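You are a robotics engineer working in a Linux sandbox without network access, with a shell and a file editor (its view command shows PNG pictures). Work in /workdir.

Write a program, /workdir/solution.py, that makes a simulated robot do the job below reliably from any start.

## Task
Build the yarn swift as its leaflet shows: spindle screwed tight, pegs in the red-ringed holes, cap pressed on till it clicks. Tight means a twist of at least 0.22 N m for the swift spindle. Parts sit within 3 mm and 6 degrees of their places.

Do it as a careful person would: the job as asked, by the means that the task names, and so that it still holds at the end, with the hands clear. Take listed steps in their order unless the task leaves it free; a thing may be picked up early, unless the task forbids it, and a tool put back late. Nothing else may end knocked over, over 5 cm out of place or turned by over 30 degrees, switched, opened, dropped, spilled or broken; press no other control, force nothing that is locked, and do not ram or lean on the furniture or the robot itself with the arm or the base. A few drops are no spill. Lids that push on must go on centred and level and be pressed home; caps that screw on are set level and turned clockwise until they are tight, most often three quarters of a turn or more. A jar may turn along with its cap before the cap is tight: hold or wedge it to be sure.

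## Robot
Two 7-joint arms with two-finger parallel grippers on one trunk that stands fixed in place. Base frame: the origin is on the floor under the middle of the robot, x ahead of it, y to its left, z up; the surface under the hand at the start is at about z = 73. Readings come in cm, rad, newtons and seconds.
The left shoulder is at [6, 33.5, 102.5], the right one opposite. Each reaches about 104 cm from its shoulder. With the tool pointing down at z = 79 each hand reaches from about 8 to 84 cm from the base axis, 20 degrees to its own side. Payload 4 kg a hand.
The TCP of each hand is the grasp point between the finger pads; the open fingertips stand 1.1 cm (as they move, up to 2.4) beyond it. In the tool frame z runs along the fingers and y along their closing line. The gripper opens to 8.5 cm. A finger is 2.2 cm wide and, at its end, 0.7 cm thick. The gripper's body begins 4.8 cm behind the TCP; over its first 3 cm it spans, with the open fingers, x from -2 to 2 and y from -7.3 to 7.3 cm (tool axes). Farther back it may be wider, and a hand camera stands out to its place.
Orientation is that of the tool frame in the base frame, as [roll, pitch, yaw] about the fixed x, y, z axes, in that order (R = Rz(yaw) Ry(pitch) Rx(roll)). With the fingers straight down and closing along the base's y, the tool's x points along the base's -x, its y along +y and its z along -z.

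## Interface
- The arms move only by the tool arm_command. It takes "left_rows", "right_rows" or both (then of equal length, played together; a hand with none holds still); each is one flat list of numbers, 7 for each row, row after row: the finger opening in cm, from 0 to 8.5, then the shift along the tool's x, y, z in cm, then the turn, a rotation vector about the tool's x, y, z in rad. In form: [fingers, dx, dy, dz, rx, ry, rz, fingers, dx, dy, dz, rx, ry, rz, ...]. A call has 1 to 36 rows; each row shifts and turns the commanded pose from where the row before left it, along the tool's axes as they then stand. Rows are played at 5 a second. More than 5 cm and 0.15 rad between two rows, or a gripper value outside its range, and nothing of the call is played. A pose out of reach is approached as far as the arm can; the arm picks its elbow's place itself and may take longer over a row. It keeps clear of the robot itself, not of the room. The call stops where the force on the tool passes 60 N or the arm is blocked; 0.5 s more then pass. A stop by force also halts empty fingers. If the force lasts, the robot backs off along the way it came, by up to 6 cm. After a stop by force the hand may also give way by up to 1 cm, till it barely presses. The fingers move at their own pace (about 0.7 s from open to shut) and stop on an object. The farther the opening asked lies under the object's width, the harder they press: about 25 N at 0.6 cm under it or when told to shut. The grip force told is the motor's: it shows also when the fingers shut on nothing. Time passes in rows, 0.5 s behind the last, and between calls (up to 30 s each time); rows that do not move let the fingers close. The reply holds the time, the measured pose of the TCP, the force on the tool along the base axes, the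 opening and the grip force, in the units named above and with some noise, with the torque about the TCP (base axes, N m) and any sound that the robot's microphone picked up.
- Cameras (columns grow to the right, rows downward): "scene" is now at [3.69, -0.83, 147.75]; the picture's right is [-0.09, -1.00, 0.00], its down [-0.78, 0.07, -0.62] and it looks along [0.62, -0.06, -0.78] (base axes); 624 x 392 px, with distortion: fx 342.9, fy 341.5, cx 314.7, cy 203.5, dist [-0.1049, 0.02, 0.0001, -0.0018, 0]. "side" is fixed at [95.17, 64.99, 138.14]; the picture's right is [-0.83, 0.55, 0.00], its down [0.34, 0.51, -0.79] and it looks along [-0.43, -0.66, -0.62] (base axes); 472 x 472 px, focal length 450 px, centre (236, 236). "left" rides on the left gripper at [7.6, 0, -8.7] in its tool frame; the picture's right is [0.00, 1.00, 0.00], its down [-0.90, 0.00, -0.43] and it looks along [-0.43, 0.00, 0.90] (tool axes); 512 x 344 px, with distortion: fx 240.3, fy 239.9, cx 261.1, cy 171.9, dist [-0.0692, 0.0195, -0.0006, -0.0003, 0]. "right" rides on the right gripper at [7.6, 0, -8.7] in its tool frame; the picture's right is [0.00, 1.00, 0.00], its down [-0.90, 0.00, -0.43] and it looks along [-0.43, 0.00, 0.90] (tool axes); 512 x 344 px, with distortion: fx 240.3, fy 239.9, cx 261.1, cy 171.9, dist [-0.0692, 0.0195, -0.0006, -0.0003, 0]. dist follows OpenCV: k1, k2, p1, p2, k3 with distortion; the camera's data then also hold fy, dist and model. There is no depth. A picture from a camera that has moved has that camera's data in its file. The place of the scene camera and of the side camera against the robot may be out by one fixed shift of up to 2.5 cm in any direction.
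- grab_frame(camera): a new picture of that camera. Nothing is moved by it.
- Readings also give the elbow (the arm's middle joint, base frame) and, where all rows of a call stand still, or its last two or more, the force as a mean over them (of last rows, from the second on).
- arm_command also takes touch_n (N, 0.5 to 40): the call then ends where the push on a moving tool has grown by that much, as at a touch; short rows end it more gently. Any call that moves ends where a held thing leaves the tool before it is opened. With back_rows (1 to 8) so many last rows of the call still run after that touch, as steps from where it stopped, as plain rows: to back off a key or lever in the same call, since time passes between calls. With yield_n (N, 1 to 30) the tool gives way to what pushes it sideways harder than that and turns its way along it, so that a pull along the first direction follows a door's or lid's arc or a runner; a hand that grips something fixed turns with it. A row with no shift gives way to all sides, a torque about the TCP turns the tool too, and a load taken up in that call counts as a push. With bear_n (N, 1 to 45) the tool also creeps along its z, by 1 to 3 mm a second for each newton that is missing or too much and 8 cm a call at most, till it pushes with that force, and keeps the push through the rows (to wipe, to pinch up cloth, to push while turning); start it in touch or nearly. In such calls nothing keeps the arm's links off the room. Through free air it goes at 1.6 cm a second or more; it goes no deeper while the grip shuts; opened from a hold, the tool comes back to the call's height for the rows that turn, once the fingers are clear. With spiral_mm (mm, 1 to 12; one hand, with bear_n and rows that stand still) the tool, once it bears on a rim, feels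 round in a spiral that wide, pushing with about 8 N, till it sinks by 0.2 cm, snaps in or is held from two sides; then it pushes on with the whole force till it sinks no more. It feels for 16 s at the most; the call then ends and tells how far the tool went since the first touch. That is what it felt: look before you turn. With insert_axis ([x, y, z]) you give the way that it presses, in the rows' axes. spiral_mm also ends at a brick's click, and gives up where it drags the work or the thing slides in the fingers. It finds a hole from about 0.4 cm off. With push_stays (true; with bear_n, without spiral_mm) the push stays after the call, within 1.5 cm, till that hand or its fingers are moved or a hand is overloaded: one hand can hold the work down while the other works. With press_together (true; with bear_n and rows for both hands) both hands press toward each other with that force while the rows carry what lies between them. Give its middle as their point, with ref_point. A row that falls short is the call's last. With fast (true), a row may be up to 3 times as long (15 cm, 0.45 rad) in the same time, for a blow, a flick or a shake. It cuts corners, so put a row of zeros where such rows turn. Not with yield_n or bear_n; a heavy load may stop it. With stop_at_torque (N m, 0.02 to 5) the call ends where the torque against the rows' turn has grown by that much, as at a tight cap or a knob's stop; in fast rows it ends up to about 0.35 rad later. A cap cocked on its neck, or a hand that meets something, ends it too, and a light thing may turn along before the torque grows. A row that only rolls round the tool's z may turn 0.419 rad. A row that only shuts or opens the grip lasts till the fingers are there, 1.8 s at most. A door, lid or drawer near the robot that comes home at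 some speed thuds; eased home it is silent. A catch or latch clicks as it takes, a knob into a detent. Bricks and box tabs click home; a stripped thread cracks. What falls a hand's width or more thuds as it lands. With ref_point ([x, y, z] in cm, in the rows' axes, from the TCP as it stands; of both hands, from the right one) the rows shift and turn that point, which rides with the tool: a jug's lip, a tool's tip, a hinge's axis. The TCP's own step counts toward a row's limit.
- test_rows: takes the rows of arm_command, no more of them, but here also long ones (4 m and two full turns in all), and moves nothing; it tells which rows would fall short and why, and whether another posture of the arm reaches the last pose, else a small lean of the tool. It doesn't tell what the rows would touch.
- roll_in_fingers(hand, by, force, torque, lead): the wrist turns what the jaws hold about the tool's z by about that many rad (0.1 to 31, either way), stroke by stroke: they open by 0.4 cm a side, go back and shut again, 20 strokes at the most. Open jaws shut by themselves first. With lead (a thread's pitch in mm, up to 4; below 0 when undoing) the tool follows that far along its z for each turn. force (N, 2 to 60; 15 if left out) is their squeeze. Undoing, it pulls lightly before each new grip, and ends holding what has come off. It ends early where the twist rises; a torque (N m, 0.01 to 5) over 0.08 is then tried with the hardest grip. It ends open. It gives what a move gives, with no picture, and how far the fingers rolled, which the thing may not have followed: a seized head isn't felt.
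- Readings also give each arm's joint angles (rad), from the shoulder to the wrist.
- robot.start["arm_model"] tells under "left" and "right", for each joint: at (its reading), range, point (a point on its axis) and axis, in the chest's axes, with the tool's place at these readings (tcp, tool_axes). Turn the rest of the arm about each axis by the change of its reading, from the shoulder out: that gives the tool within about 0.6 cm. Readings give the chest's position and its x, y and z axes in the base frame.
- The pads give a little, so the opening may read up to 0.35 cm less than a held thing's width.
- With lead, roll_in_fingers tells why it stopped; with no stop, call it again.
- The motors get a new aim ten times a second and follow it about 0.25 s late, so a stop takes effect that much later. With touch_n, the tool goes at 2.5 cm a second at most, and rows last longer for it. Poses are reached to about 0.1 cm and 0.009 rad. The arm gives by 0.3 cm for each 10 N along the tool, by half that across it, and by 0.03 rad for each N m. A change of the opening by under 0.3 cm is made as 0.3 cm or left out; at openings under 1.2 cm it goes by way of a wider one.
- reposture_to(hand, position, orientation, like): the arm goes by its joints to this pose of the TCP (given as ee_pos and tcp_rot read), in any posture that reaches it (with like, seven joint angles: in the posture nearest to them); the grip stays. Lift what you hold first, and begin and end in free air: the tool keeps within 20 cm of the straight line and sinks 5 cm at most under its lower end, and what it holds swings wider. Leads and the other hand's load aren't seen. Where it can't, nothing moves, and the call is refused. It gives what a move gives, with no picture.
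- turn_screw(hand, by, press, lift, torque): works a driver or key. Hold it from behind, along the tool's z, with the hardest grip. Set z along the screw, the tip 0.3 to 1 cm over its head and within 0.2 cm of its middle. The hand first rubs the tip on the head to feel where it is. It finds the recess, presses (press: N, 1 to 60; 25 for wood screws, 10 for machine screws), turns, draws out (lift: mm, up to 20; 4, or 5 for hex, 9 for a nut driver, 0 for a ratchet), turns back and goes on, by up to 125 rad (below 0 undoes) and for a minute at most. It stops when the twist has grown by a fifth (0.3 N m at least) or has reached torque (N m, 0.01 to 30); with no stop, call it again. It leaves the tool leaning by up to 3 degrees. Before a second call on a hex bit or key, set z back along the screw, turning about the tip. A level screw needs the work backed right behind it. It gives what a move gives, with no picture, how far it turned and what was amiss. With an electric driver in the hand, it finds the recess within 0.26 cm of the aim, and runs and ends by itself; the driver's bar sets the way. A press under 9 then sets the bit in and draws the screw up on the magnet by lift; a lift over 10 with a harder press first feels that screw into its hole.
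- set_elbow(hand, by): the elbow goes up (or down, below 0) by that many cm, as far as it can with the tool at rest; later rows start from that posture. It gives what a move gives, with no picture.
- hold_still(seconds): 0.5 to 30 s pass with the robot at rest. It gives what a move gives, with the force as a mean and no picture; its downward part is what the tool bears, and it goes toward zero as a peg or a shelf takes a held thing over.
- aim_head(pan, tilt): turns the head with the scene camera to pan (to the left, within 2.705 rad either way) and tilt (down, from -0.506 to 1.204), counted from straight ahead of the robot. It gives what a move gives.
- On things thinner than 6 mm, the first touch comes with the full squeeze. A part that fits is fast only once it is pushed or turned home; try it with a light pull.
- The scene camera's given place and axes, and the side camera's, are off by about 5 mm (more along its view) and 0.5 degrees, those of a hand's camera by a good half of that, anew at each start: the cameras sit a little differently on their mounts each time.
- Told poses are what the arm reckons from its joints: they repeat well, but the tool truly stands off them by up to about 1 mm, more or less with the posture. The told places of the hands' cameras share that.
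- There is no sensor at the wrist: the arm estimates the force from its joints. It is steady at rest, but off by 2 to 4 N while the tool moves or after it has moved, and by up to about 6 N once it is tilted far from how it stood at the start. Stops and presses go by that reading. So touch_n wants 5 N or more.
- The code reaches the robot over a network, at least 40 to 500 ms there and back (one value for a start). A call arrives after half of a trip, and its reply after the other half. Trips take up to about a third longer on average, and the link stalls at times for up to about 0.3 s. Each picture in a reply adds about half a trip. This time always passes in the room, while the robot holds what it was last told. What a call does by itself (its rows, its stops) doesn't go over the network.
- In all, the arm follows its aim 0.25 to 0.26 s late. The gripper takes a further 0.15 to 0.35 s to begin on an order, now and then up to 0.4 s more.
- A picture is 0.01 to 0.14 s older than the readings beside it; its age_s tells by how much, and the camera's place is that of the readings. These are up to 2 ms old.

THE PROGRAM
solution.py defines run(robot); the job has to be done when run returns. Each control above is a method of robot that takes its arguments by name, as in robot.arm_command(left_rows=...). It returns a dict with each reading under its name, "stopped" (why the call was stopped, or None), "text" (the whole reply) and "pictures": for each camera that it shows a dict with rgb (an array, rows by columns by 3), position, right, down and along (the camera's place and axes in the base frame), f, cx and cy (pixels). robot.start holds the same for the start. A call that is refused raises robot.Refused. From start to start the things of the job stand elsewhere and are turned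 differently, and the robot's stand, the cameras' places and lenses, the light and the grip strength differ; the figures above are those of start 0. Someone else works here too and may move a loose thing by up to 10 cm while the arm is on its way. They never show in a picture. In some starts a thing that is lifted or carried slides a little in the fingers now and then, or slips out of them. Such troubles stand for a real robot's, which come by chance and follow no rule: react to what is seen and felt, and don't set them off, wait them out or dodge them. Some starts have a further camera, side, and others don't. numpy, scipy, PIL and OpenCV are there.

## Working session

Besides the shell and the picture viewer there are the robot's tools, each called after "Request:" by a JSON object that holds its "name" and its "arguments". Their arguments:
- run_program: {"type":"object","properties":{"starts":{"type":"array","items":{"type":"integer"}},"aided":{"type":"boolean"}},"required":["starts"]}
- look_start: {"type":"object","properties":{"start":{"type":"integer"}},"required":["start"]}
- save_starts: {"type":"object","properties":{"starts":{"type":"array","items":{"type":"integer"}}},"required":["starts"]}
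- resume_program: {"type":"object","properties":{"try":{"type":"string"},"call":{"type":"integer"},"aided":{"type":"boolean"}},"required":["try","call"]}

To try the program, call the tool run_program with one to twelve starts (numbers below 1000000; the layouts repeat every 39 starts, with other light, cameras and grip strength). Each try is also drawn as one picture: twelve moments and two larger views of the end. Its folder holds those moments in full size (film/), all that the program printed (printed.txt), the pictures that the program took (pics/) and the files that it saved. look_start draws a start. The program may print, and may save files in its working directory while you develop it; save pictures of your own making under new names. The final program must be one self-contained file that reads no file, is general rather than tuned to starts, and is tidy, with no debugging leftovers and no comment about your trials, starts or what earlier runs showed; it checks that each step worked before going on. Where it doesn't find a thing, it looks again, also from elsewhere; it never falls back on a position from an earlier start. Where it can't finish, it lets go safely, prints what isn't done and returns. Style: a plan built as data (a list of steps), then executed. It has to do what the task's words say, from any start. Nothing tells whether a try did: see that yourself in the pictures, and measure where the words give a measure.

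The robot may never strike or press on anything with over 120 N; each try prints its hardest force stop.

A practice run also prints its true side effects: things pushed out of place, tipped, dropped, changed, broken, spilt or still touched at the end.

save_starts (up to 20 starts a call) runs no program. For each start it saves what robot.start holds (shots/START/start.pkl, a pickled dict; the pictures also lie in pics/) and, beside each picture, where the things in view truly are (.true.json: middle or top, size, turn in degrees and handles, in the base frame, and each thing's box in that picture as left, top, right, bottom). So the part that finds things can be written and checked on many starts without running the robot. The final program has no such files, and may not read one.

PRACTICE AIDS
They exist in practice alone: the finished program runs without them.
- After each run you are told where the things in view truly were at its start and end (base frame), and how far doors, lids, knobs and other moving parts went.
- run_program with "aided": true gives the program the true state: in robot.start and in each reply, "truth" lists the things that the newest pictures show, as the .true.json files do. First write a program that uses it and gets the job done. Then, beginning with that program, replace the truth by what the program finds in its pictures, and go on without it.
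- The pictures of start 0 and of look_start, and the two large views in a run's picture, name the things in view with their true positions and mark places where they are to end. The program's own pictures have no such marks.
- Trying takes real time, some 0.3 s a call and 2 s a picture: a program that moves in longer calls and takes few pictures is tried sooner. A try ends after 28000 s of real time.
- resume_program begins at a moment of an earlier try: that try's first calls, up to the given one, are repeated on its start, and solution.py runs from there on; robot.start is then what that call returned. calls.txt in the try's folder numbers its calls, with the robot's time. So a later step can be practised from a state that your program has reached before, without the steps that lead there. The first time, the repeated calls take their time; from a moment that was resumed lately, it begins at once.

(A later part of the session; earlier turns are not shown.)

View /tmp/a.png

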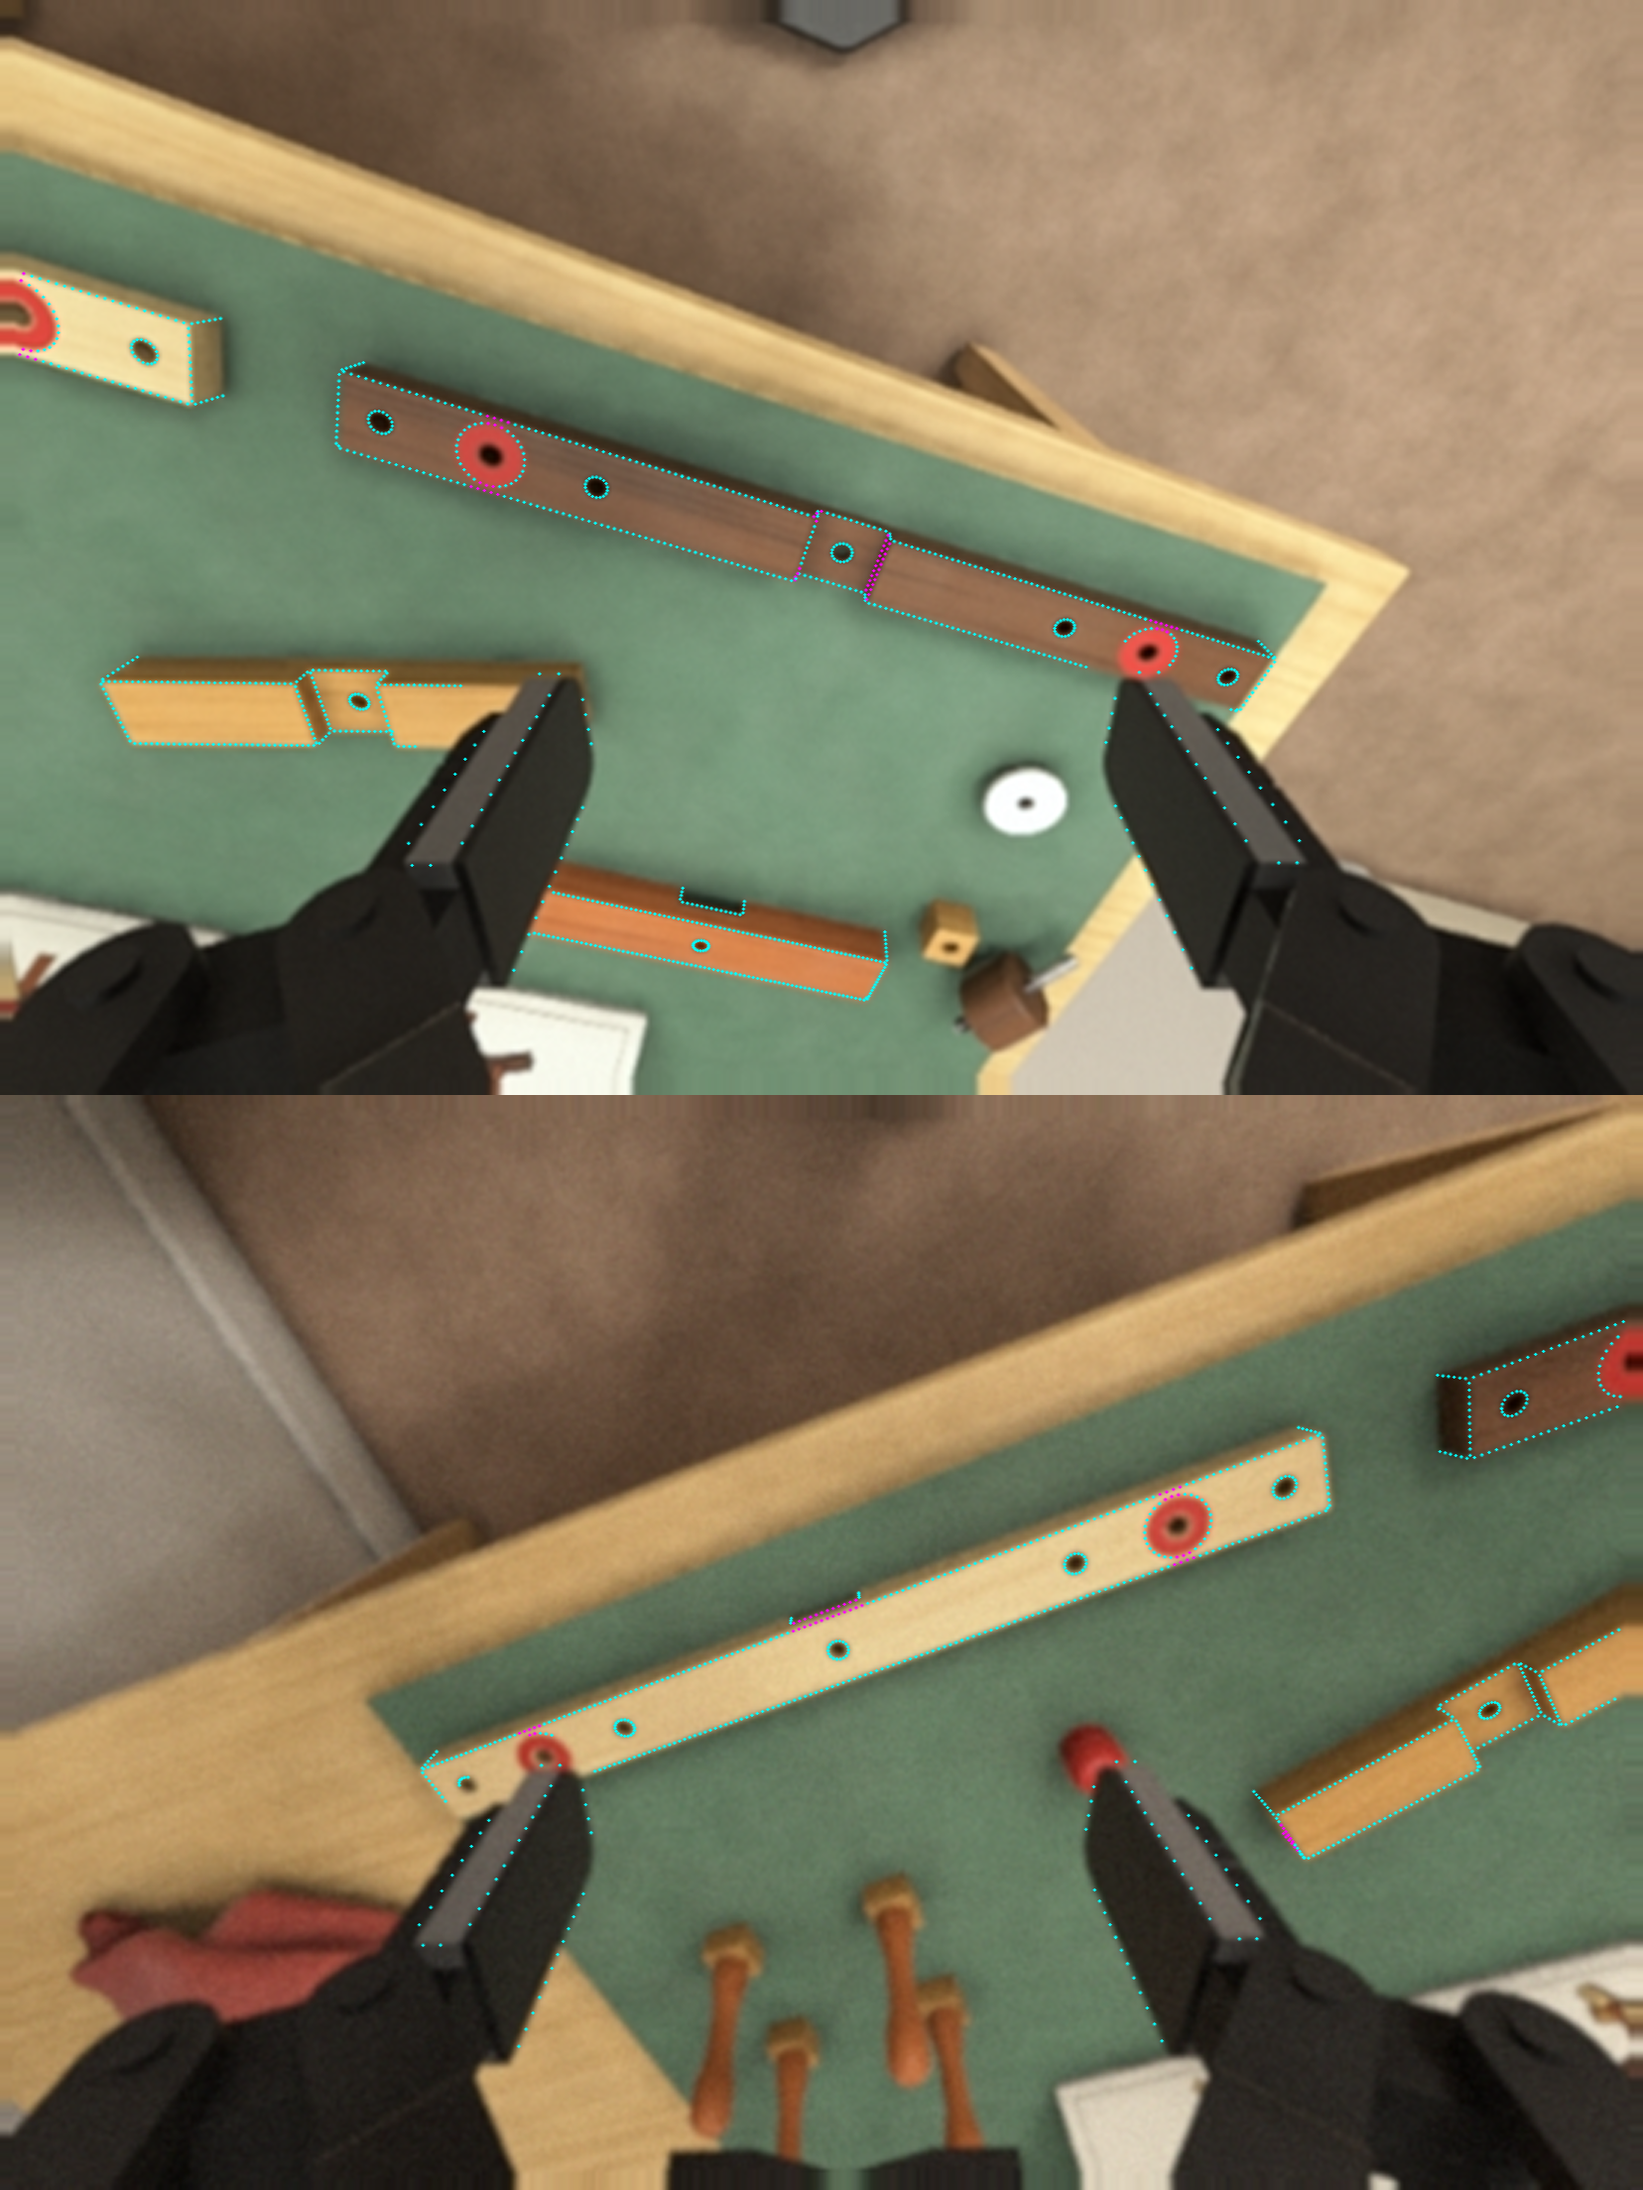

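```bash
cd /workdir; ls -la . src dev runs; cat src/a_geometry.py
```

```text
.:
total 36
drwxr-xr-x  8 agent agent 4096 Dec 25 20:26 .
drwxr-xr-x 22 root  root  4096 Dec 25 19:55 ..
drwxr-xr-x  2 agent agent 4096 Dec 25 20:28 dev
drwxr-xr-x  2 agent agent 4096 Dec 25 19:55 pics
drwxr-xr-x 16 agent agent 4096 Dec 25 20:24 runs
drwxr-xr-x 41 agent agent 4096 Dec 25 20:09 shots
-rw-r--r--  1 agent agent 1559 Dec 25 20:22 solution.py
drwxr-xr-x  2 agent agent 4096 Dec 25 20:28 src
drwxr-xr-x  3 agent agent 4096 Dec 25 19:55 start0

dev:
total 20
drwxr-xr-x 2 agent agent 4096 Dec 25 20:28 .
drwxr-xr-x 8 agent agent 4096 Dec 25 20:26 ..
-rw-r--r-- 1 agent agent 1698 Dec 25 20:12 cam.py
-rw-r--r-- 1 agent agent 1985 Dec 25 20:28 lib.py
-rw-r--r-- 1 agent agent  747 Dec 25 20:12 mont.py

runs:
total 64
drwxr-xr-x 16 agent agent 4096 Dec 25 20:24 .
drwxr-xr-x  8 agent agent 4096 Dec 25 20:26 ..
drwxr-xr-x  4 agent agent 4096 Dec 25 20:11 003_start0
drwxr-xr-x  4 agent agent 4096 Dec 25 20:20 004_start0
drwxr-xr-x  4 agent agent 4096 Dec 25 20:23 005_start0
drwxr-xr-x  4 agent agent 4096 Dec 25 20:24 005_start1
drwxr-xr-x  4 agent agent 4096 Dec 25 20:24 005_start10
drwxr-xr-x  4 agent agent 4096 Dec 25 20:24 005_start12
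drwxr-xr-x  4 agent agent 4096 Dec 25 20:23 005_start14
drwxr-xr-x  4 agent agent 4096 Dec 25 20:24 005_start18
drwxr-xr-x  4 agent agent 4096 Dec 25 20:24 005_start22
drwxr-xr-x  4 agent agent 4096 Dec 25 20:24 005_start23
drwxr-xr-x  4 agent agent 4096 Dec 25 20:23 005_start3
drwxr-xr-x  4 agent agent 4096 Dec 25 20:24 005_start30
drwxr-xr-x  4 agent agent 4096 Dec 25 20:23 005_start38
drwxr-xr-x  4 agent agent 4096 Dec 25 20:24 005_start4

src:
total 32
drwxr-xr-x 2 agent agent 4096 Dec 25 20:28 .
drwxr-xr-x 8 agent agent 4096 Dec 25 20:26 ..
-rw-r--r-- 1 agent agent 6660 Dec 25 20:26 a_geometry.py
-rw-r--r-- 1 agent agent 5433 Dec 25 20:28 b_kit.py
-rw-r--r-- 1 agent agent 8014 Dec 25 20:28 c_vision.py
"""Builds the yarn swift of the leaflet with two arms and their hand cameras.

Lengths are in cm and poses are 4 x 4 matrices in the robot's base frame. Parts are
found by their colour, measured by fitting their edges, and measured again in the
fingers before they are mated. PLAN, at the end of the file, lists the steps.
"""
from collections import namedtuple
from functools import lru_cache

import cv2
import numpy as np
from scipy.spatial import ConvexHull, cKDTree
from scipy.spatial.transform import Rotation

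X, Y, Z = np.eye(3)
DEG = np.pi / 180


class Setback(Exception):
    """Something did not go as expected; the step looks again and starts over."""


# ---------------------------------------------------------------- poses

def shift(offset):
    pose = np.eye(4)
    pose[:3, 3] = offset
    return pose


def turn(vector):
    pose = np.eye(4)
    pose[:3, :3] = Rotation.from_rotvec(np.asarray(vector, float)).as_matrix()
    return pose


def flat(x, y, z, yaw=0.0):
    return shift([x, y, z]) @ turn(Z * yaw)


def twist(six):
    return shift(six[:3]) @ turn(six[3:])


def inverse(pose):
    return np.linalg.inv(pose)


def carry(pose, points):
    return np.asarray(points) @ pose[:3, :3].T + pose[:3, 3]


def place_of(pose):
    return pose[:3, 3]


def yaw_of(pose):
    return np.arctan2(pose[1, 0], pose[0, 0])


def rotation_vector(matrix):
    return Rotation.from_matrix(matrix[..., :3, :3]).as_rotvec()


def wrap(angle, period=2 * np.pi):
    return (angle + period / 2) % period - period / 2


def length(vectors):
    return np.linalg.norm(vectors, axis=-1)


def unit(vectors):
    return vectors / np.maximum(length(vectors), 1e-9)[..., None]


def circle(radius, z=0.0, count=24, x=0.0):
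    angles = np.arange(count) * 2 * np.pi / count
    return np.c_[x + radius * np.cos(angles), radius * np.sin(angles), np.full(count, z)]


def lattice(*axes):
    return np.stack(np.meshgrid(*axes, indexing="ij"), -1).reshape(-1, len(axes))


# ---------------------------------------------------------------- shapes

class Solid:
    """A convex body, given by its corners."""

    def __init__(self, corners):
        self.corners = np.asarray(corners, float)
        self.hull = ConvexHull(self.corners)
        self.planes = np.unique(self.hull.equations.round(4), axis=0)
        self.low, self.high = self.corners.min(0), self.corners.max(0)

    def distance(self, points):
        return (points @ self.planes[:, :3].T + self.planes[:, 3]).max(-1)

    def hides(self, eye, points, shrink):
        """Which of the points the body covers, seen from the eye."""
        near = self.planes[:, :3] @ eye + self.planes[:, 3] + shrink
        far = points @ self.planes[:, :3].T + self.planes[:, 3] + shrink
        cut = near / np.where(np.abs(near - far) < 1e-9, 1e-9, near - far)
        enter = np.where(near > 0, np.where(far > 0, 2, cut), 0).max(1)
        leave = np.where((near <= 0) & (far > 0), cut, 1).min(1)
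        return enter < leave

    def skin(self, spacing):
        """Points spread over the surface."""
        points = []
        for a, b, c in self.corners[self.hull.simplices]:
            n = int(max(length(b - a), length(c - a), length(c - b)) / spacing * 2) + 1
            u, v = lattice(range(n + 1), range(n + 1)).T / n
            points.append((a + u[:, None] * (b - a) + v[:, None] * (c - a))[u + v <= 1.001])
        points = np.vstack(points)
        _, first = np.unique(np.round(points / spacing), axis=0, return_index=True)
        return np.vstack([self.corners, points[first]])


def box(xs, ys, zs):
    return Solid(lattice(xs, ys, zs))


def rod(*rings, count=12):
    """A turned body through (radius, height) rings."""
    return Solid(np.vstack([circle(r, z, count) for r, z in rings]))


def line(a, b, weight=1.0):
    """Samples of a straight edge: point, tangent and weight in each row."""
    a, b = np.asarray(a, float), np.asarray(b, float)
    count = max(2, int(length(b - a) / 0.25))
    inset = min(0.15 / length(b - a), 0.35)
    points = a + np.linspace(inset, 1 - inset, count)[:, None] * (b - a)
    return np.c_[points, np.tile(unit(b - a), (count, 1)), np.full(count, weight)]


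def hoop(radius, z, x=0.0, weight=1.0):
    points = circle(radius, z, int(12 + radius * 16), x)
    return np.c_[points, unit(np.cross(Z, points - [x, 0, z])), np.full(len(points), weight)]


def outline(corners, weight=1.0):
    return np.vstack([line(a, b, weight) for a, b in zip(corners, np.roll(corners, -1, 0))])


class Shape:
    """What a thing fills (solids), which edges it shows, and its turned profiles."""

    def __init__(self, solids, edges=(), profiles=()):
        self.solids = solids
        self.edges = np.vstack([np.empty((0, 7)), *edges])
        self.low = np.min([s.low for s in solids], 0)
        self.high = np.max([s.high for s in solids], 0)
        flanks = [line([r0, 0, z0], [r1, 0, z1]) for profile in profiles
                  for (r0, z0), (r1, z1) in zip(profile, profile[1:])]
        self.flanks = np.vstack([np.empty((0, 7)), *flanks])

    @property
    @lru_cache(None)
    def skin(self):
        return np.vstack([solid.skin(0.9) for solid in self.solids])

    def distance(self, points, reach=4.0):
        result = np.full(len(points), reach)
        for solid in self.solids:
            near = ((points > solid.low - reach) & (points < solid.high + reach)).all(1)
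            if near.any():
                result[near] = np.minimum(result[near], solid.distance(points[near]))
        return result

    def contours(self, eye):
        """The fixed edges, and the flanks' outlines as they are seen from the eye."""
        r, _, z, dr, _, dz, weight = self.flanks.T
        cosine = (r + dr * (eye[2] - z) / dz) / max(np.hypot(eye[0], eye[1]), 1e-6)
        seen = np.abs(cosine) < 0.9
        rows = [self.edges]
        for side in (1, -1):
            angle = np.arctan2(eye[1], eye[0]) + side * np.arccos(np.clip(cosine, -1, 1))
            c, s = np.cos(angle), np.sin(angle)
            rows.append(np.c_[r * c, r * s, z, dr * c, dr * s, dz, weight][seen])
        return np.vstack(rows)


class Thing:
    def __init__(self, kind, shape, pose):
        self.kind, self.shape, self.pose = kind, shape, pose

    def at(self, pose):
        return Thing(self.kind, self.shape, pose)

    def distance(self, points):
        return self.shape.distance(carry(inverse(self.pose), points))

    def hides(self, eye, points, shrink=0.04):
        back = inverse(self.pose)
        eye, points = carry(back, eye), carry(back, points)
        return np.any([solid.hides(eye, points, shrink) for solid in self.shape.solids], 0)
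```

```bash
cd /workdir; cat src/b_kit.py; cat src/c_vision.py
```

```text
# ---------------------------------------------------------------- the kit
# Bars lie along their x with the origin in the middle of the underside. Turned parts
# stand along their z with the origin on the face that they rest on when fitted.

BORE = 0.425
FOOT_HEIGHT, ARM_HEIGHT, WASHER_HEIGHT, CAP_HEIGHT = 2.0, 1.6, 0.4, 2.6
KNOB_RADIUS, KNOB_HEIGHT, STUD, PIN, PIN_RADIUS = 2.1, 3.6, 1.6, 3.4, 0.39
TENON, PEG_HEIGHT, RING_AT = 1.6, 8.0, 14.0
SURFACE_GUESS, BOARD_THICKNESS = 73.0, 0.9


def bar(span, width, height, notch_up, holes=()):
    """A bar with a half-lap notch and a bore in its middle."""
    x, y, notch, middle = span / 2, width / 2, width / 2 + 0.04, height / 2
    back, face = (0, height) if notch_up else (height, 0)
    solids = [box((-x, -notch), (-y, y), (0, height)), box((notch, x), (-y, y), (0, height)),
              box((-notch - 0.2, notch + 0.2), (-y, y), (back, middle))]
    side = [(-x, back), (x, back), (x, face), (notch, face), (notch, middle),
            (-notch, middle), (-notch, face), (-x, face)]
    edges = [outline([(a, s * y, z) for a, z in side], 0.5) for s in (1, -1)]
    edges += [line((a, -y, z), (a, y, z)) for a, z in side]
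    edges.append(hoop(BORE, middle if notch_up else height, weight=2.0))
    for a in (s * hole for hole in holes for s in (1, -1)):
        edges.append(hoop(1.25 if abs(a) == RING_AT else BORE, height, a, 2.0))
    edges = np.vstack(edges)
    return Shape(solids, [edges[edges[:, 2] > 0.1]])


def turned(profiles, hoops):
    solids = [rod(a, b) for profile in profiles for a, b in zip(profile, profile[1:])]
    return Shape(solids, [hoop(*ring) for ring in hoops], profiles)


PEG_PROFILE = [(0.9, 0), (0.88, 0.8), (0.62, 2.6), (0.6, 3.8), (0.85, 6.0), (0.88, 7.0), (0.6, 8.0)]
SHAPES = {
    "foot": bar(20, 3.4, FOOT_HEIGHT, True),
    "cross bar": bar(20, 3.4, FOOT_HEIGHT, False),
    "dark arm": bar(39, 3.0, ARM_HEIGHT, True, (10, RING_AT, 18)),
    "pale arm": bar(39, 3.0, ARM_HEIGHT, False, (10, RING_AT, 18)),
    "washer": turned([[(2.0, 0), (2.0, WASHER_HEIGHT)]],
                     [(2.0, WASHER_HEIGHT), (2.0, 0), (0.45, WASHER_HEIGHT, 0, 2.0)]),
    "spindle": turned([[(PIN_RADIUS, -STUD), (PIN_RADIUS, 0)],
                       [(KNOB_RADIUS - 0.03, 0), (KNOB_RADIUS - 0.03, KNOB_HEIGHT)],
                       [(PIN_RADIUS, KNOB_HEIGHT), (PIN_RADIUS, KNOB_HEIGHT + PIN)]],
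                      [(KNOB_RADIUS - 0.05, 0), (KNOB_RADIUS - 0.05, KNOB_HEIGHT),
                       (0.3, -STUD), (0.3, KNOB_HEIGHT + PIN)]),
    "peg": turned([[(PIN_RADIUS, -TENON), (PIN_RADIUS, 0)], PEG_PROFILE],
                  [(0.9, 0), (0.3, -TENON)]),
    "cap": turned([[(1.3, 0), (1.3, 1.9), (1.0, CAP_HEIGHT)]], [(1.3, 0), (1.0, CAP_HEIGHT)]),
}

# The work board has its origin in the middle of its top, with x pointing away from the robot.
BOARD_HALF = np.array([29.0, 43.0])
PEG_SOCKETS = lattice((-9.0, -1.0), (-25.0, -34.0))
SPINDLE_SOCKET, WASHER_POST = np.array([-4.0, 35.0]), np.array([-14.0, 35.0])
SOCKET_HEIGHT, POST_HEIGHT = 1.8, 0.8


def block(x, y, half, height):
    return box((x - half, x + half), (y - half, y + half), (0, height))


def board_shape():
    corners = np.c_[BOARD_HALF * [(1, 1), (-1, 1), (-1, -1), (1, -1)], np.zeros(4)]
    solids = [block(*at, 1.25, SOCKET_HEIGHT) for at in PEG_SOCKETS]
    solids += [block(*SPINDLE_SOCKET, 1.2, 2.0), block(*WASHER_POST, 1.0, POST_HEIGHT)]
    return Shape(solids, [outline(corners)[::4]])


SHAPES["board"] = board_shape()
SHAPES["leaflet"] = Shape([Solid([(x, y, z) for x, z in ((-9.7, 0), (9.7, 0), (9.7, 26.5), (8.5, 26.5))
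                                  for y in (-21, 21)])])


# ---------------------------------------------------------------- the hand

FULL_OPENING = 8.5
CAMERA = np.array([[0, -0.9028, -0.4301, 7.6], [1, 0, 0, 0], [0, -0.4301, 0.9028, -8.65], [0, 0, 0, 1]])


def fingertip(opening):
    """How far the fingertips stand beyond the TCP."""
    return np.sqrt(5.7 ** 2 - (opening / 2 - 0.55) ** 2) - 3.24


@lru_cache(None)
def finger_shape(opening):
    y, tip = opening / 2, fingertip(opening)
    solids = []
    for s in (1, -1):
        solids.append(box((-1.1, 1.1), (s * y, s * (y + 0.75)), (tip - 3.75, tip)))
        solids.append(box((-0.8, 0.8), (s * (y + 0.7), s * (y + 1.4)), (tip - 4, tip - 0.6)))
        solids.append(box((-1.4, 1.4), (s * y, s * (y + 3)), (tip - 5.4, tip - 3.75)))
        elbow = -6.0 - 0.35 * opening
        solids.append(Solid([(x, s * a, z) for x in (-1.95, 1.95) for a, z in (
            (y + 0.1, tip - 4), (y + 3, tip - 4.2), (6.5, elbow + 0.8), (6.2, elbow - 0.8), (0.8, -8))]))
    return Shape(solids)


PAD_EDGES = [((-1.1, 4.25, -2.5), (-1.1, 4.25, 0.5)), ((-0.6, 4.25, 1.1), (0.6, 4.25, 1.1)),
             ((1.02, 4.35, 1.0), (1.02, 4.95, 1.0)), ((1.1, 4.4, -2.5), (1.1, 4.4, 0.5)),
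             ((1.1, 4.45, -2.65), (1.1, 4.95, -2.65)), ((1.1, 5.0, -2.5), (1.1, 5.0, -0.3))]
OPEN_PADS = Shape([box((-1, 1), (-1, 1), (-20, -18))],
                  [line(np.multiply(a, (1, s, 1)), np.multiply(b, (1, s, 1)), 3.0)
                   for a, b in PAD_EDGES for s in (1, -1)])
PALM = Shape([box((-2, 2), (-3.8, 3.8), (-9.5, -4.6)),
              rod((3.9, -9.5), (3.9, -22), (4.7, -27), (4.7, -35)),
              box((-5.6, -2.7), (-1.6, 1.6), (-11.8, -7.8)),
              box((3.5, 9.8), (-1.5, 1.5), (-12.2, -7.9)),
              box((3.5, 8), (-4.8, 4.8), (-15.8, -13.6))])


# ---------------------------------------------------------------- pictures

class View:
    """A hand camera's picture, freed of its distortion, and where it was taken."""

    def __init__(self, picture, opening, mount):
        lens = np.array([[picture["f"], 0, picture["cx"]],
                         [0, picture.get("fy", picture["f"]), picture["cy"]], [0, 0, 1.0]])
        height, width = picture["rgb"].shape[:2]
        self.lens = lens + [[0, 0, 20], [0, 0, 12], [0, 0, 0]]
        u, v = cv2.initUndistortRectifyMap(lens, np.array(picture.get("dist", np.zeros(5)), float),
                                           None, self.lens, (width + 40, height + 24), cv2.CV_32FC1)
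        self.image = cv2.remap(picture["rgb"].astype(np.float32), u, v, cv2.INTER_CUBIC,
                               borderMode=cv2.BORDER_REPLICATE)
        self.smooth = cv2.GaussianBlur(self.image, (0, 0), 0.6)
        self.inside = (u > 1) & (u < width - 2) & (v > 1) & (v < height - 2)
        told = shift(picture["position"])
        told[:3, :3] = Rotation.from_matrix(
            np.array([picture["right"], picture["down"], picture["along"]]).T).as_matrix()
        self.tool = told @ inverse(CAMERA)
        self.mount = mount
        self.opening = opening

    @property
    def camera(self):
        return self.tool @ self.mount

    def project(self, points, camera=None):
        """Pixels and depths of points of the base frame."""
        local = carry(inverse(self.camera if camera is None else camera), points) @ self.lens.T
        return local[..., :2] / np.maximum(local[..., 2:], 0.5), local[..., 2]

    def hand(self):
        return [Thing("fingers", finger_shape(round(self.opening, 1)), self.tool)]

    def shadow(self, things, margin):
        """The pixels that the things cover, widened by a margin."""
        mask = np.zeros(self.inside.shape, np.uint8)
        for thing in things:
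            for solid in thing.shape.solids:
                pixels, depth = self.project(carry(thing.pose, solid.corners))
                if (depth > 0.5).sum() > 2:
                    corners = pixels[depth > 0.5].clip(-4000, 4000).round().astype(np.int32)
                    cv2.fillConvexPoly(mask, cv2.convexHull(corners), 1)
        return cv2.dilate(mask, np.ones((2 * margin + 1,) * 2, np.uint8)) > 0


def sample(image, pixels):
    pixels = pixels.astype(np.float32)
    return cv2.remap(image, pixels[..., 0], pixels[..., 1], cv2.INTER_LINEAR)


# ---------------------------------------------------------------- fitting edges

Edges = namedtuple("Edges", "points normals weights pixels offsets strengths")


def visible_edges(view, thing, blockers):
    """The thing's edge samples that show clearly in the view: points, pixels, normals, weights."""
    eye = place_of(view.camera)
    rows = thing.shape.contours(carry(inverse(thing.pose), eye))
    points = carry(thing.pose, rows[:, :3])
    pixels, depth = view.project(points)
    ahead, _ = view.project(carry(thing.pose, rows[:, :3] + 0.05 * rows[:, 3:6]))
    normals = unit(ahead - pixels)[:, ::-1] * [1, -1]
    keep = (depth > 3) & (length(ahead - pixels) > 0.012 * view.lens[0, 0] / np.maximum(depth, 1))
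    keep &= sample(view.inside.astype(np.float32), pixels[None])[0] > 0.99
    keep[keep] = ~thing.hides(eye, points[keep], 0.06)
    for other in blockers:
        keep[keep] = ~other.hides(eye, points[keep], -0.12 if other.kind == "fingers" else 0.06)
    rows, points, pixels, normals = rows[keep], points[keep], pixels[keep], normals[keep]
    weights = rows[:, 6].copy()
    a, b = cKDTree(pixels).query_pairs(3.5, output_type="ndarray").T
    gap = np.abs(((pixels[a] - pixels[b]) * normals[a]).sum(1))
    crowded = (np.abs((normals[a] * normals[b]).sum(1)) > 0.97) & (gap > 0.6) & (gap < 2.6)
    weights[np.r_[a[crowded], b[crowded]]] *= 0.15
    return rows[:, :3], pixels, normals, weights


def seek_edges(view, thing, blockers, reach):
    """Looks across each visible edge of the thing for the steps in the picture."""
    points, pixels, normals, weights = visible_edges(view, thing, blockers)
    if len(points) < 4:
        return None
    steps = np.arange(-reach - 1.5, reach + 1.6, 0.5)
    across = pixels[:, None] + steps[:, None] * normals[:, None]
    along = normals[:, None, ::-1] * [0.7, -0.7]
    colours = sum(sample(view.smooth, across + k * along) for k in (-1, 0, 1)) / 3
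    slope = length(colours[:, 4:] - colours[:, :-4]) / 2
    before, peak, after = slope[:, :-2], slope[:, 1:-1], slope[:, 2:]
    bend = np.minimum(before - 2 * peak + after, -1e-6)
    offsets = steps[3:-3] + 0.25 * (before - after) / bend
    strength = np.where((peak > before) & (peak >= after), np.clip((peak - 2.5) / 10, 0, 1), 0)
    strength *= np.sqrt(peak / np.maximum(peak.max(1, keepdims=True), 1e-6))
    best = np.argsort(-strength, 1)[:, :4]
    return Edges(points, normals, weights, pixels, np.take_along_axis(offsets, best, 1),
                 np.take_along_axis(strength, best, 1))


def match(edges, pixels, slack):
    """For each sample the miss to its likeliest step, and how well that step supports it."""
    misses = edges.offsets - ((pixels - edges.pixels) * edges.normals).sum(-1)[..., None]
    support = edges.strengths / (1 + (misses / slack) ** 2) ** 2
    best = support.argmax(-1)[..., None]
    return np.take_along_axis(misses, best, -1)[..., 0], np.take_along_axis(support, best, -1)[..., 0]


Sight = namedtuple("Sight", "view thing blockers links")
Link = namedtuple("Link", "unknown frame sign")


def moved(sight, values):
    """The pose of a sight's thing against its view, with the unknown twists applied."""
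    pose = sight.thing.pose
    for link in sight.links:
        motion = twist(values[link.unknown])
        pose = link.frame @ (motion if link.sign > 0 else inverse(motion)) @ inverse(link.frame) @ pose
    return sight.thing.at(pose)


def adjust(sights, spreads, reaches, start=None):
    """Finds the twists, with the given prior spreads, that lay the edges on the pictures.

    Returns the twists and for each sight the share and the amount of edge that is borne out.
    """
    prior = 1 / np.maximum(np.ravel(spreads), 1e-5) ** 2
    values = np.zeros((len(spreads), 6)) if start is None else np.array(start, float)
    for reach in reaches:
        found = [seek_edges(s.view, moved(s, values), s.blockers, reach) for s in sights]
        for slack in (reach * 0.6, reach * 0.45, reach * 0.3):
            normal, pull = np.diag(prior), -prior * values.ravel()
            for sight, edges in zip(sights, found):
                if edges is None:
                    continue
                view = sight.view
                points = carry(moved(sight, values).pose, edges.points)
                pixels, depth = view.project(points)
                miss, support = match(edges, pixels, slack)
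                rate = edges.normals @ view.lens[:2]
                rate[:, 2] -= (edges.normals * pixels).sum(1)
                rate = rate / depth[:, None] @ view.camera[:3, :3].T
                columns = np.concatenate([6 * link.unknown + np.arange(6) for link in sight.links])
                jacobian = np.hstack([link.sign * part @ link.frame[:3, :3] for link in sight.links
                                      for part in (rate, np.cross(points - place_of(link.frame), rate))])
                weighted = jacobian.T * (support * edges.weights / max(slack, 1.0))
                normal[np.ix_(columns, columns)] += weighted @ jacobian
                pull[columns] += weighted @ miss
            values += np.linalg.solve(normal, pull).reshape(-1, 6)
    scores = []
    for sight, edges in zip(sights, found):
        if edges is None:
            scores.append((0.0, 0.0))
            continue
        pixels, _ = sight.view.project(carry(moved(sight, values).pose, edges.points))
        amount = match(edges, pixels, 1.5)[1] @ edges.weights
        scores.append((amount / edges.weights.sum(), amount))
    return values, np.array(scores)
```

```bash
cd /workdir; cat dev/lib.py dev/mont.py dev/cam.py; cat /tmp/cal.py; cat solution.py
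```

```text
import pickle, glob, json, sys, os, time
sys.path.insert(0,'/workdir/dev')
from mont import mont
_src=''.join(open(f).read() for f in sorted(glob.glob('/workdir/src/*.py')))
exec(compile(_src,'src','exec'),globals())
open('/tmp/src.py','w').write(_src)
np.set_printoptions(suppress=True,linewidth=200,precision=3)
NAMES={'swift foot':'foot','short cross bar':'cross bar','white nylon washer':'washer','dark swift arm':'dark arm','pale swift arm':'pale arm','skein peg':'peg','swift spindle':'spindle','red spindle cap':'cap','green work board':'board','yarn swift leaflet':'leaflet'}
def truth(n):
    T={}
    for f in sorted(glob.glob(f'/workdir/shots/{n%39}/pics/*.true.json')):
        for t in json.load(open(f))['things']:
            if t['name'] in NAMES: T[(t['name'],tuple(t['centre']))]=t
    out=[]
    for t in T.values():
        k=NAMES[t['name']]; x,y,z=t['centre']; yaw=t['yaw']*DEG; z0=t['foot_top_z'][0]
        if k in('board','leaflet'): yaw+=np.pi/2; z0=73.9
        if k=='peg': z0+=TENON
        P=flat(x,y,z0,yaw)
        if k=='spindle': P=flat(x,y,z)
        out.append(Thing(k,SHAPES[k],P))
    return out
def draw(view,things,blockers=(),scale=3,crop=True,pad=25):
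    im=cv2.resize(np.clip(view.image[:,:,::-1],0,255).astype(np.uint8),None,fx=scale,fy=scale,interpolation=cv2.INTER_CUBIC)
    allp=[]
    for t in things:
        bl=[b for b in blockers if b is not t and b.pose is not t.pose]+(view.hand() if t.kind!='pads' else [])
        _,px,nr,w=visible_edges(view,t,bl)
        allp.append(px)
        for p,ww in zip(px,w): cv2.circle(im,tuple(int(v) for v in np.round(((p+0.5)*scale-0.5)*16)),16,(255,255,0) if ww>0.35 else (255,0,255),-1,cv2.LINE_AA,4)
    allp=np.vstack(allp)
    if crop and len(allp):
        lo=np.maximum((allp.min(0)-pad)*scale,0).astype(int); hi=((allp.max(0)+pad)*scale).astype(int)
        im=im[lo[1]:hi[1],lo[0]:hi[0]]
    return im
def shots(run):
    return pickle.load(open(f'/workdir/runs/{run}/shots.pkl','rb'))
import sys, cv2, numpy as np, os
def mont(files, out, cols=3, scale=1.0):
    ims=[]
    for f in files:
        im=cv2.imread(f) if isinstance(f,str) else f
        im=cv2.resize(im,None,fx=scale,fy=scale,interpolation=cv2.INTER_CUBIC if scale>1 else cv2.INTER_AREA)
        if isinstance(f,str): cv2.putText(im,os.path.basename(f)[:-4],(4,14),0,0.5,(255,0,255),1)
        ims.append(im)
    h=max(i.shape[0] for i in ims); w=max(i.shape[1] for i in ims)
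    rows=(len(ims)+cols-1)//cols
    M=np.zeros((rows*h,cols*w,3),np.uint8)
    for k,i in enumerate(ims): M[k//cols*h:k//cols*h+i.shape[0],k%cols*w:k%cols*w+i.shape[1]]=i
    cv2.imwrite(out,M)
if __name__=='__main__':
    mont(sys.argv[4:],sys.argv[1],int(sys.argv[2]),float(sys.argv[3]))
import numpy as np, cv2, json
class Cam:
    def __init__(s,pic):
        s.rgb=pic['rgb']; s.p=np.array(pic['position'],float)
        A=np.array([pic['right'],pic['down'],pic['along']],float); U,_,V=np.linalg.svd(A); s.R=U@V
        s.K=np.array([[pic['f'],0,pic['cx']],[0,pic.get('fy',pic['f']),pic['cy']],[0,0,1]],float)
        s.d=np.array(pic.get('dist',[0]*5),float)
    def proj(s,P):
        P=np.asarray(P,float); q=(P-s.p)@s.R.T
        x=q[...,0]/q[...,2]; y=q[...,1]/q[...,2]; r=x*x+y*y; k1,k2,p1,p2,k3=s.d
        g=1+k1*r+k2*r*r+k3*r**3
        u=x*g+2*p1*x*y+p2*(r+2*x*x); v=y*g+p1*(r+2*y*y)+2*p2*x*y
        return np.stack([u*s.K[0,0]+s.K[0,2],v*s.K[1,1]+s.K[1,2]],-1)
    def ray(s,px):
        n=cv2.undistortPoints(np.array(px,float).reshape(-1,1,2),s.K,s.d).reshape(-1,2)
        d=np.c_[n,np.ones(len(n))]@s.R
        return d/np.linalg.norm(d,axis=1)[:,None]
    def plane(s,px,z):
        d=s.ray(px); return s.p+d*((z-s.p[2])/d[:,2])[:,None]
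    def ortho(s,o,ex,ey,w,h,res):
        a=np.arange(-w/2,w/2,1/res); b=np.arange(-h/2,h/2,1/res)
        P=np.array(o)+a[None,:,None]*np.array(ex)+b[:,None,None]*np.array(ey)
        uv=s.proj(P).astype(np.float32)
        im=cv2.remap(s.rgb,uv[...,0],uv[...,1],cv2.INTER_CUBIC)[:,:,::-1].copy()
        return im
def grid(im,res,step=1):
    h,w=im.shape[:2]; o=im.copy()
    for k in range(-50,50):
        x=int(round(w/2+k*res*step)); y=int(round(h/2+k*res*step))
        c=(255,0,255) if k==0 else (255,255,0)
        cv2.line(o,(x,0),(x,h),c,1); cv2.line(o,(0,y),(w,y),c,1)
    return cv2.addWeighted(o,0.35,im,0.65,0)
def load(f):
    p=json.load(open(f[:-4]+'.json')); p['rgb']=cv2.imread(f)[:,:,::-1].copy(); return p
exec(open('/workdir/dev/lib.py').read())
def calib(S,n,pads=True,viewsig=(0.03,0.001),zsig=0.3,hands=('left','right')):
    T=[t for t in truth(n) if t.kind in('foot','cross bar','dark arm','pale arm')]
    allT=[t for t in truth(n) if t.kind!='spindle']
    spreads=[[.3]*3+[.006]*3]*2+[[0,0,zsig,0,0,0]]+[[1,1,0,0,0,.05]]*len(T)
    sights=[];V=[]
    for s in S:
        if s['cam'] not in hands: continue
        v=View(s,8.5,CAMERA); h=int(s['cam']=='right'); V.append((v,h))
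        spreads.append([viewsig[0]]*3+[viewsig[1]]*3); k=len(spreads)-1
        for i,t in enumerate(T):
            sights.append(Sight(v,t,v.hand()+[o for o in allT if o.kind!=t.kind],[Link(3+i,t.pose,1),Link(2,np.eye(4),1),Link(k,v.tool,-1),Link(h,v.camera,-1)]))
        if pads: sights.append(Sight(v,Thing('pads',OPEN_PADS,v.tool),[],[Link(h,v.camera,-1)]))
    x,sc=adjust(sights,spreads,(8,6,4,3,2,2))
    return x,sc,sights,V
if __name__=='__main__':
    S=[s for s in shots('004_start0') if s['tag']=='cal']
    S2=shots('005_start0')
    for nm,SS in (('cal',S),('survey',S2),('both',S+S2)):
      for pads in (False,True):
        t=time.time(); x,sc,sights,V=calib(SS,0,pads)
        print(nm,pads,round(time.time()-t,1)); print(x[:2]*[1,1,1,100,100,100],x[2,2],x[3:7,[0,1,5]].ravel()); print('view rms',x[7:].std(0)*[1,1,1,100,100,100])
    print(sc.T)
    ims=[]
    for k in (0,6):
        v=V[k][0]; ims.append(draw(v,[moved(s,x) for s in sights if s.view is v],scale=3,crop=False))
    mont(ims,'/tmp/a.png',1)
import numpy as np, time, pickle, cv2
from scipy.spatial.transform import Rotation as Rot
np.set_printoptions(suppress=True,linewidth=200)
def pose(r,h):
    return np.array(r[h+'_ee_pos'],float), Rot.from_euler('xyz',r[h+'_tcp_rot']).as_matrix()
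def down(yaw=0,tilt=0):
    return Rot.from_euler('z',yaw,degrees=True).as_matrix()@Rot.from_euler('y',-tilt,degrees=True).as_matrix()@np.diag([-1.,1,-1])
def rows(p0,R0,p1,R1,w,n):
    rv=Rot.from_matrix(R0.T@R1).as_rotvec()
    out=[];R=R0
    for i in range(n):
        out+= [w,*(R.T@(p1-p0)/n),*(rv/n)]
        R=R@Rot.from_rotvec(rv/n).as_matrix()
    return [float(x) for x in out+[w,0,0,0,0,0,0]]
def run(robot):
    S={'r':robot.start}
    shots=[]
    def snap(h,tag):
        g=robot.grab_frame(camera=h); p=g['pictures'][h]; p['tag']=tag; p['cam']=h; p['reading']={k:v for k,v in S['r'].items() if k not in('pictures','text')}; shots.append(p)
    for (x,y,z,yaw,tilt) in ((46,26,107,20,12),(54,26,105,90,0),(52,26,104,170,-10),(44,22,92,90,0)):
        G={h:(np.array([x,s*y,z],float),down(s*yaw,tilt)) for h,s in (('left',1),('right',-1))}
        n=1
        for h in G:
            p0,R0=pose(S['r'],h)
            n=max(n,int(np.ceil(np.linalg.norm(G[h][0]-p0)/4.5)),int(np.ceil(Rot.from_matrix(R0.T@G[h][1]).magnitude()/0.14)))
        S['r']=robot.arm_command(**{h+'_rows':rows(*pose(S['r'],h),*G[h],8.5,n) for h in G})
        for h in G: snap(h,'survey')
        print(S['r']['stopped'],S['r']['left_joint angles'],S['r']['right_joint angles'])
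    pickle.dump(shots,open('shots.pkl','wb'))
```

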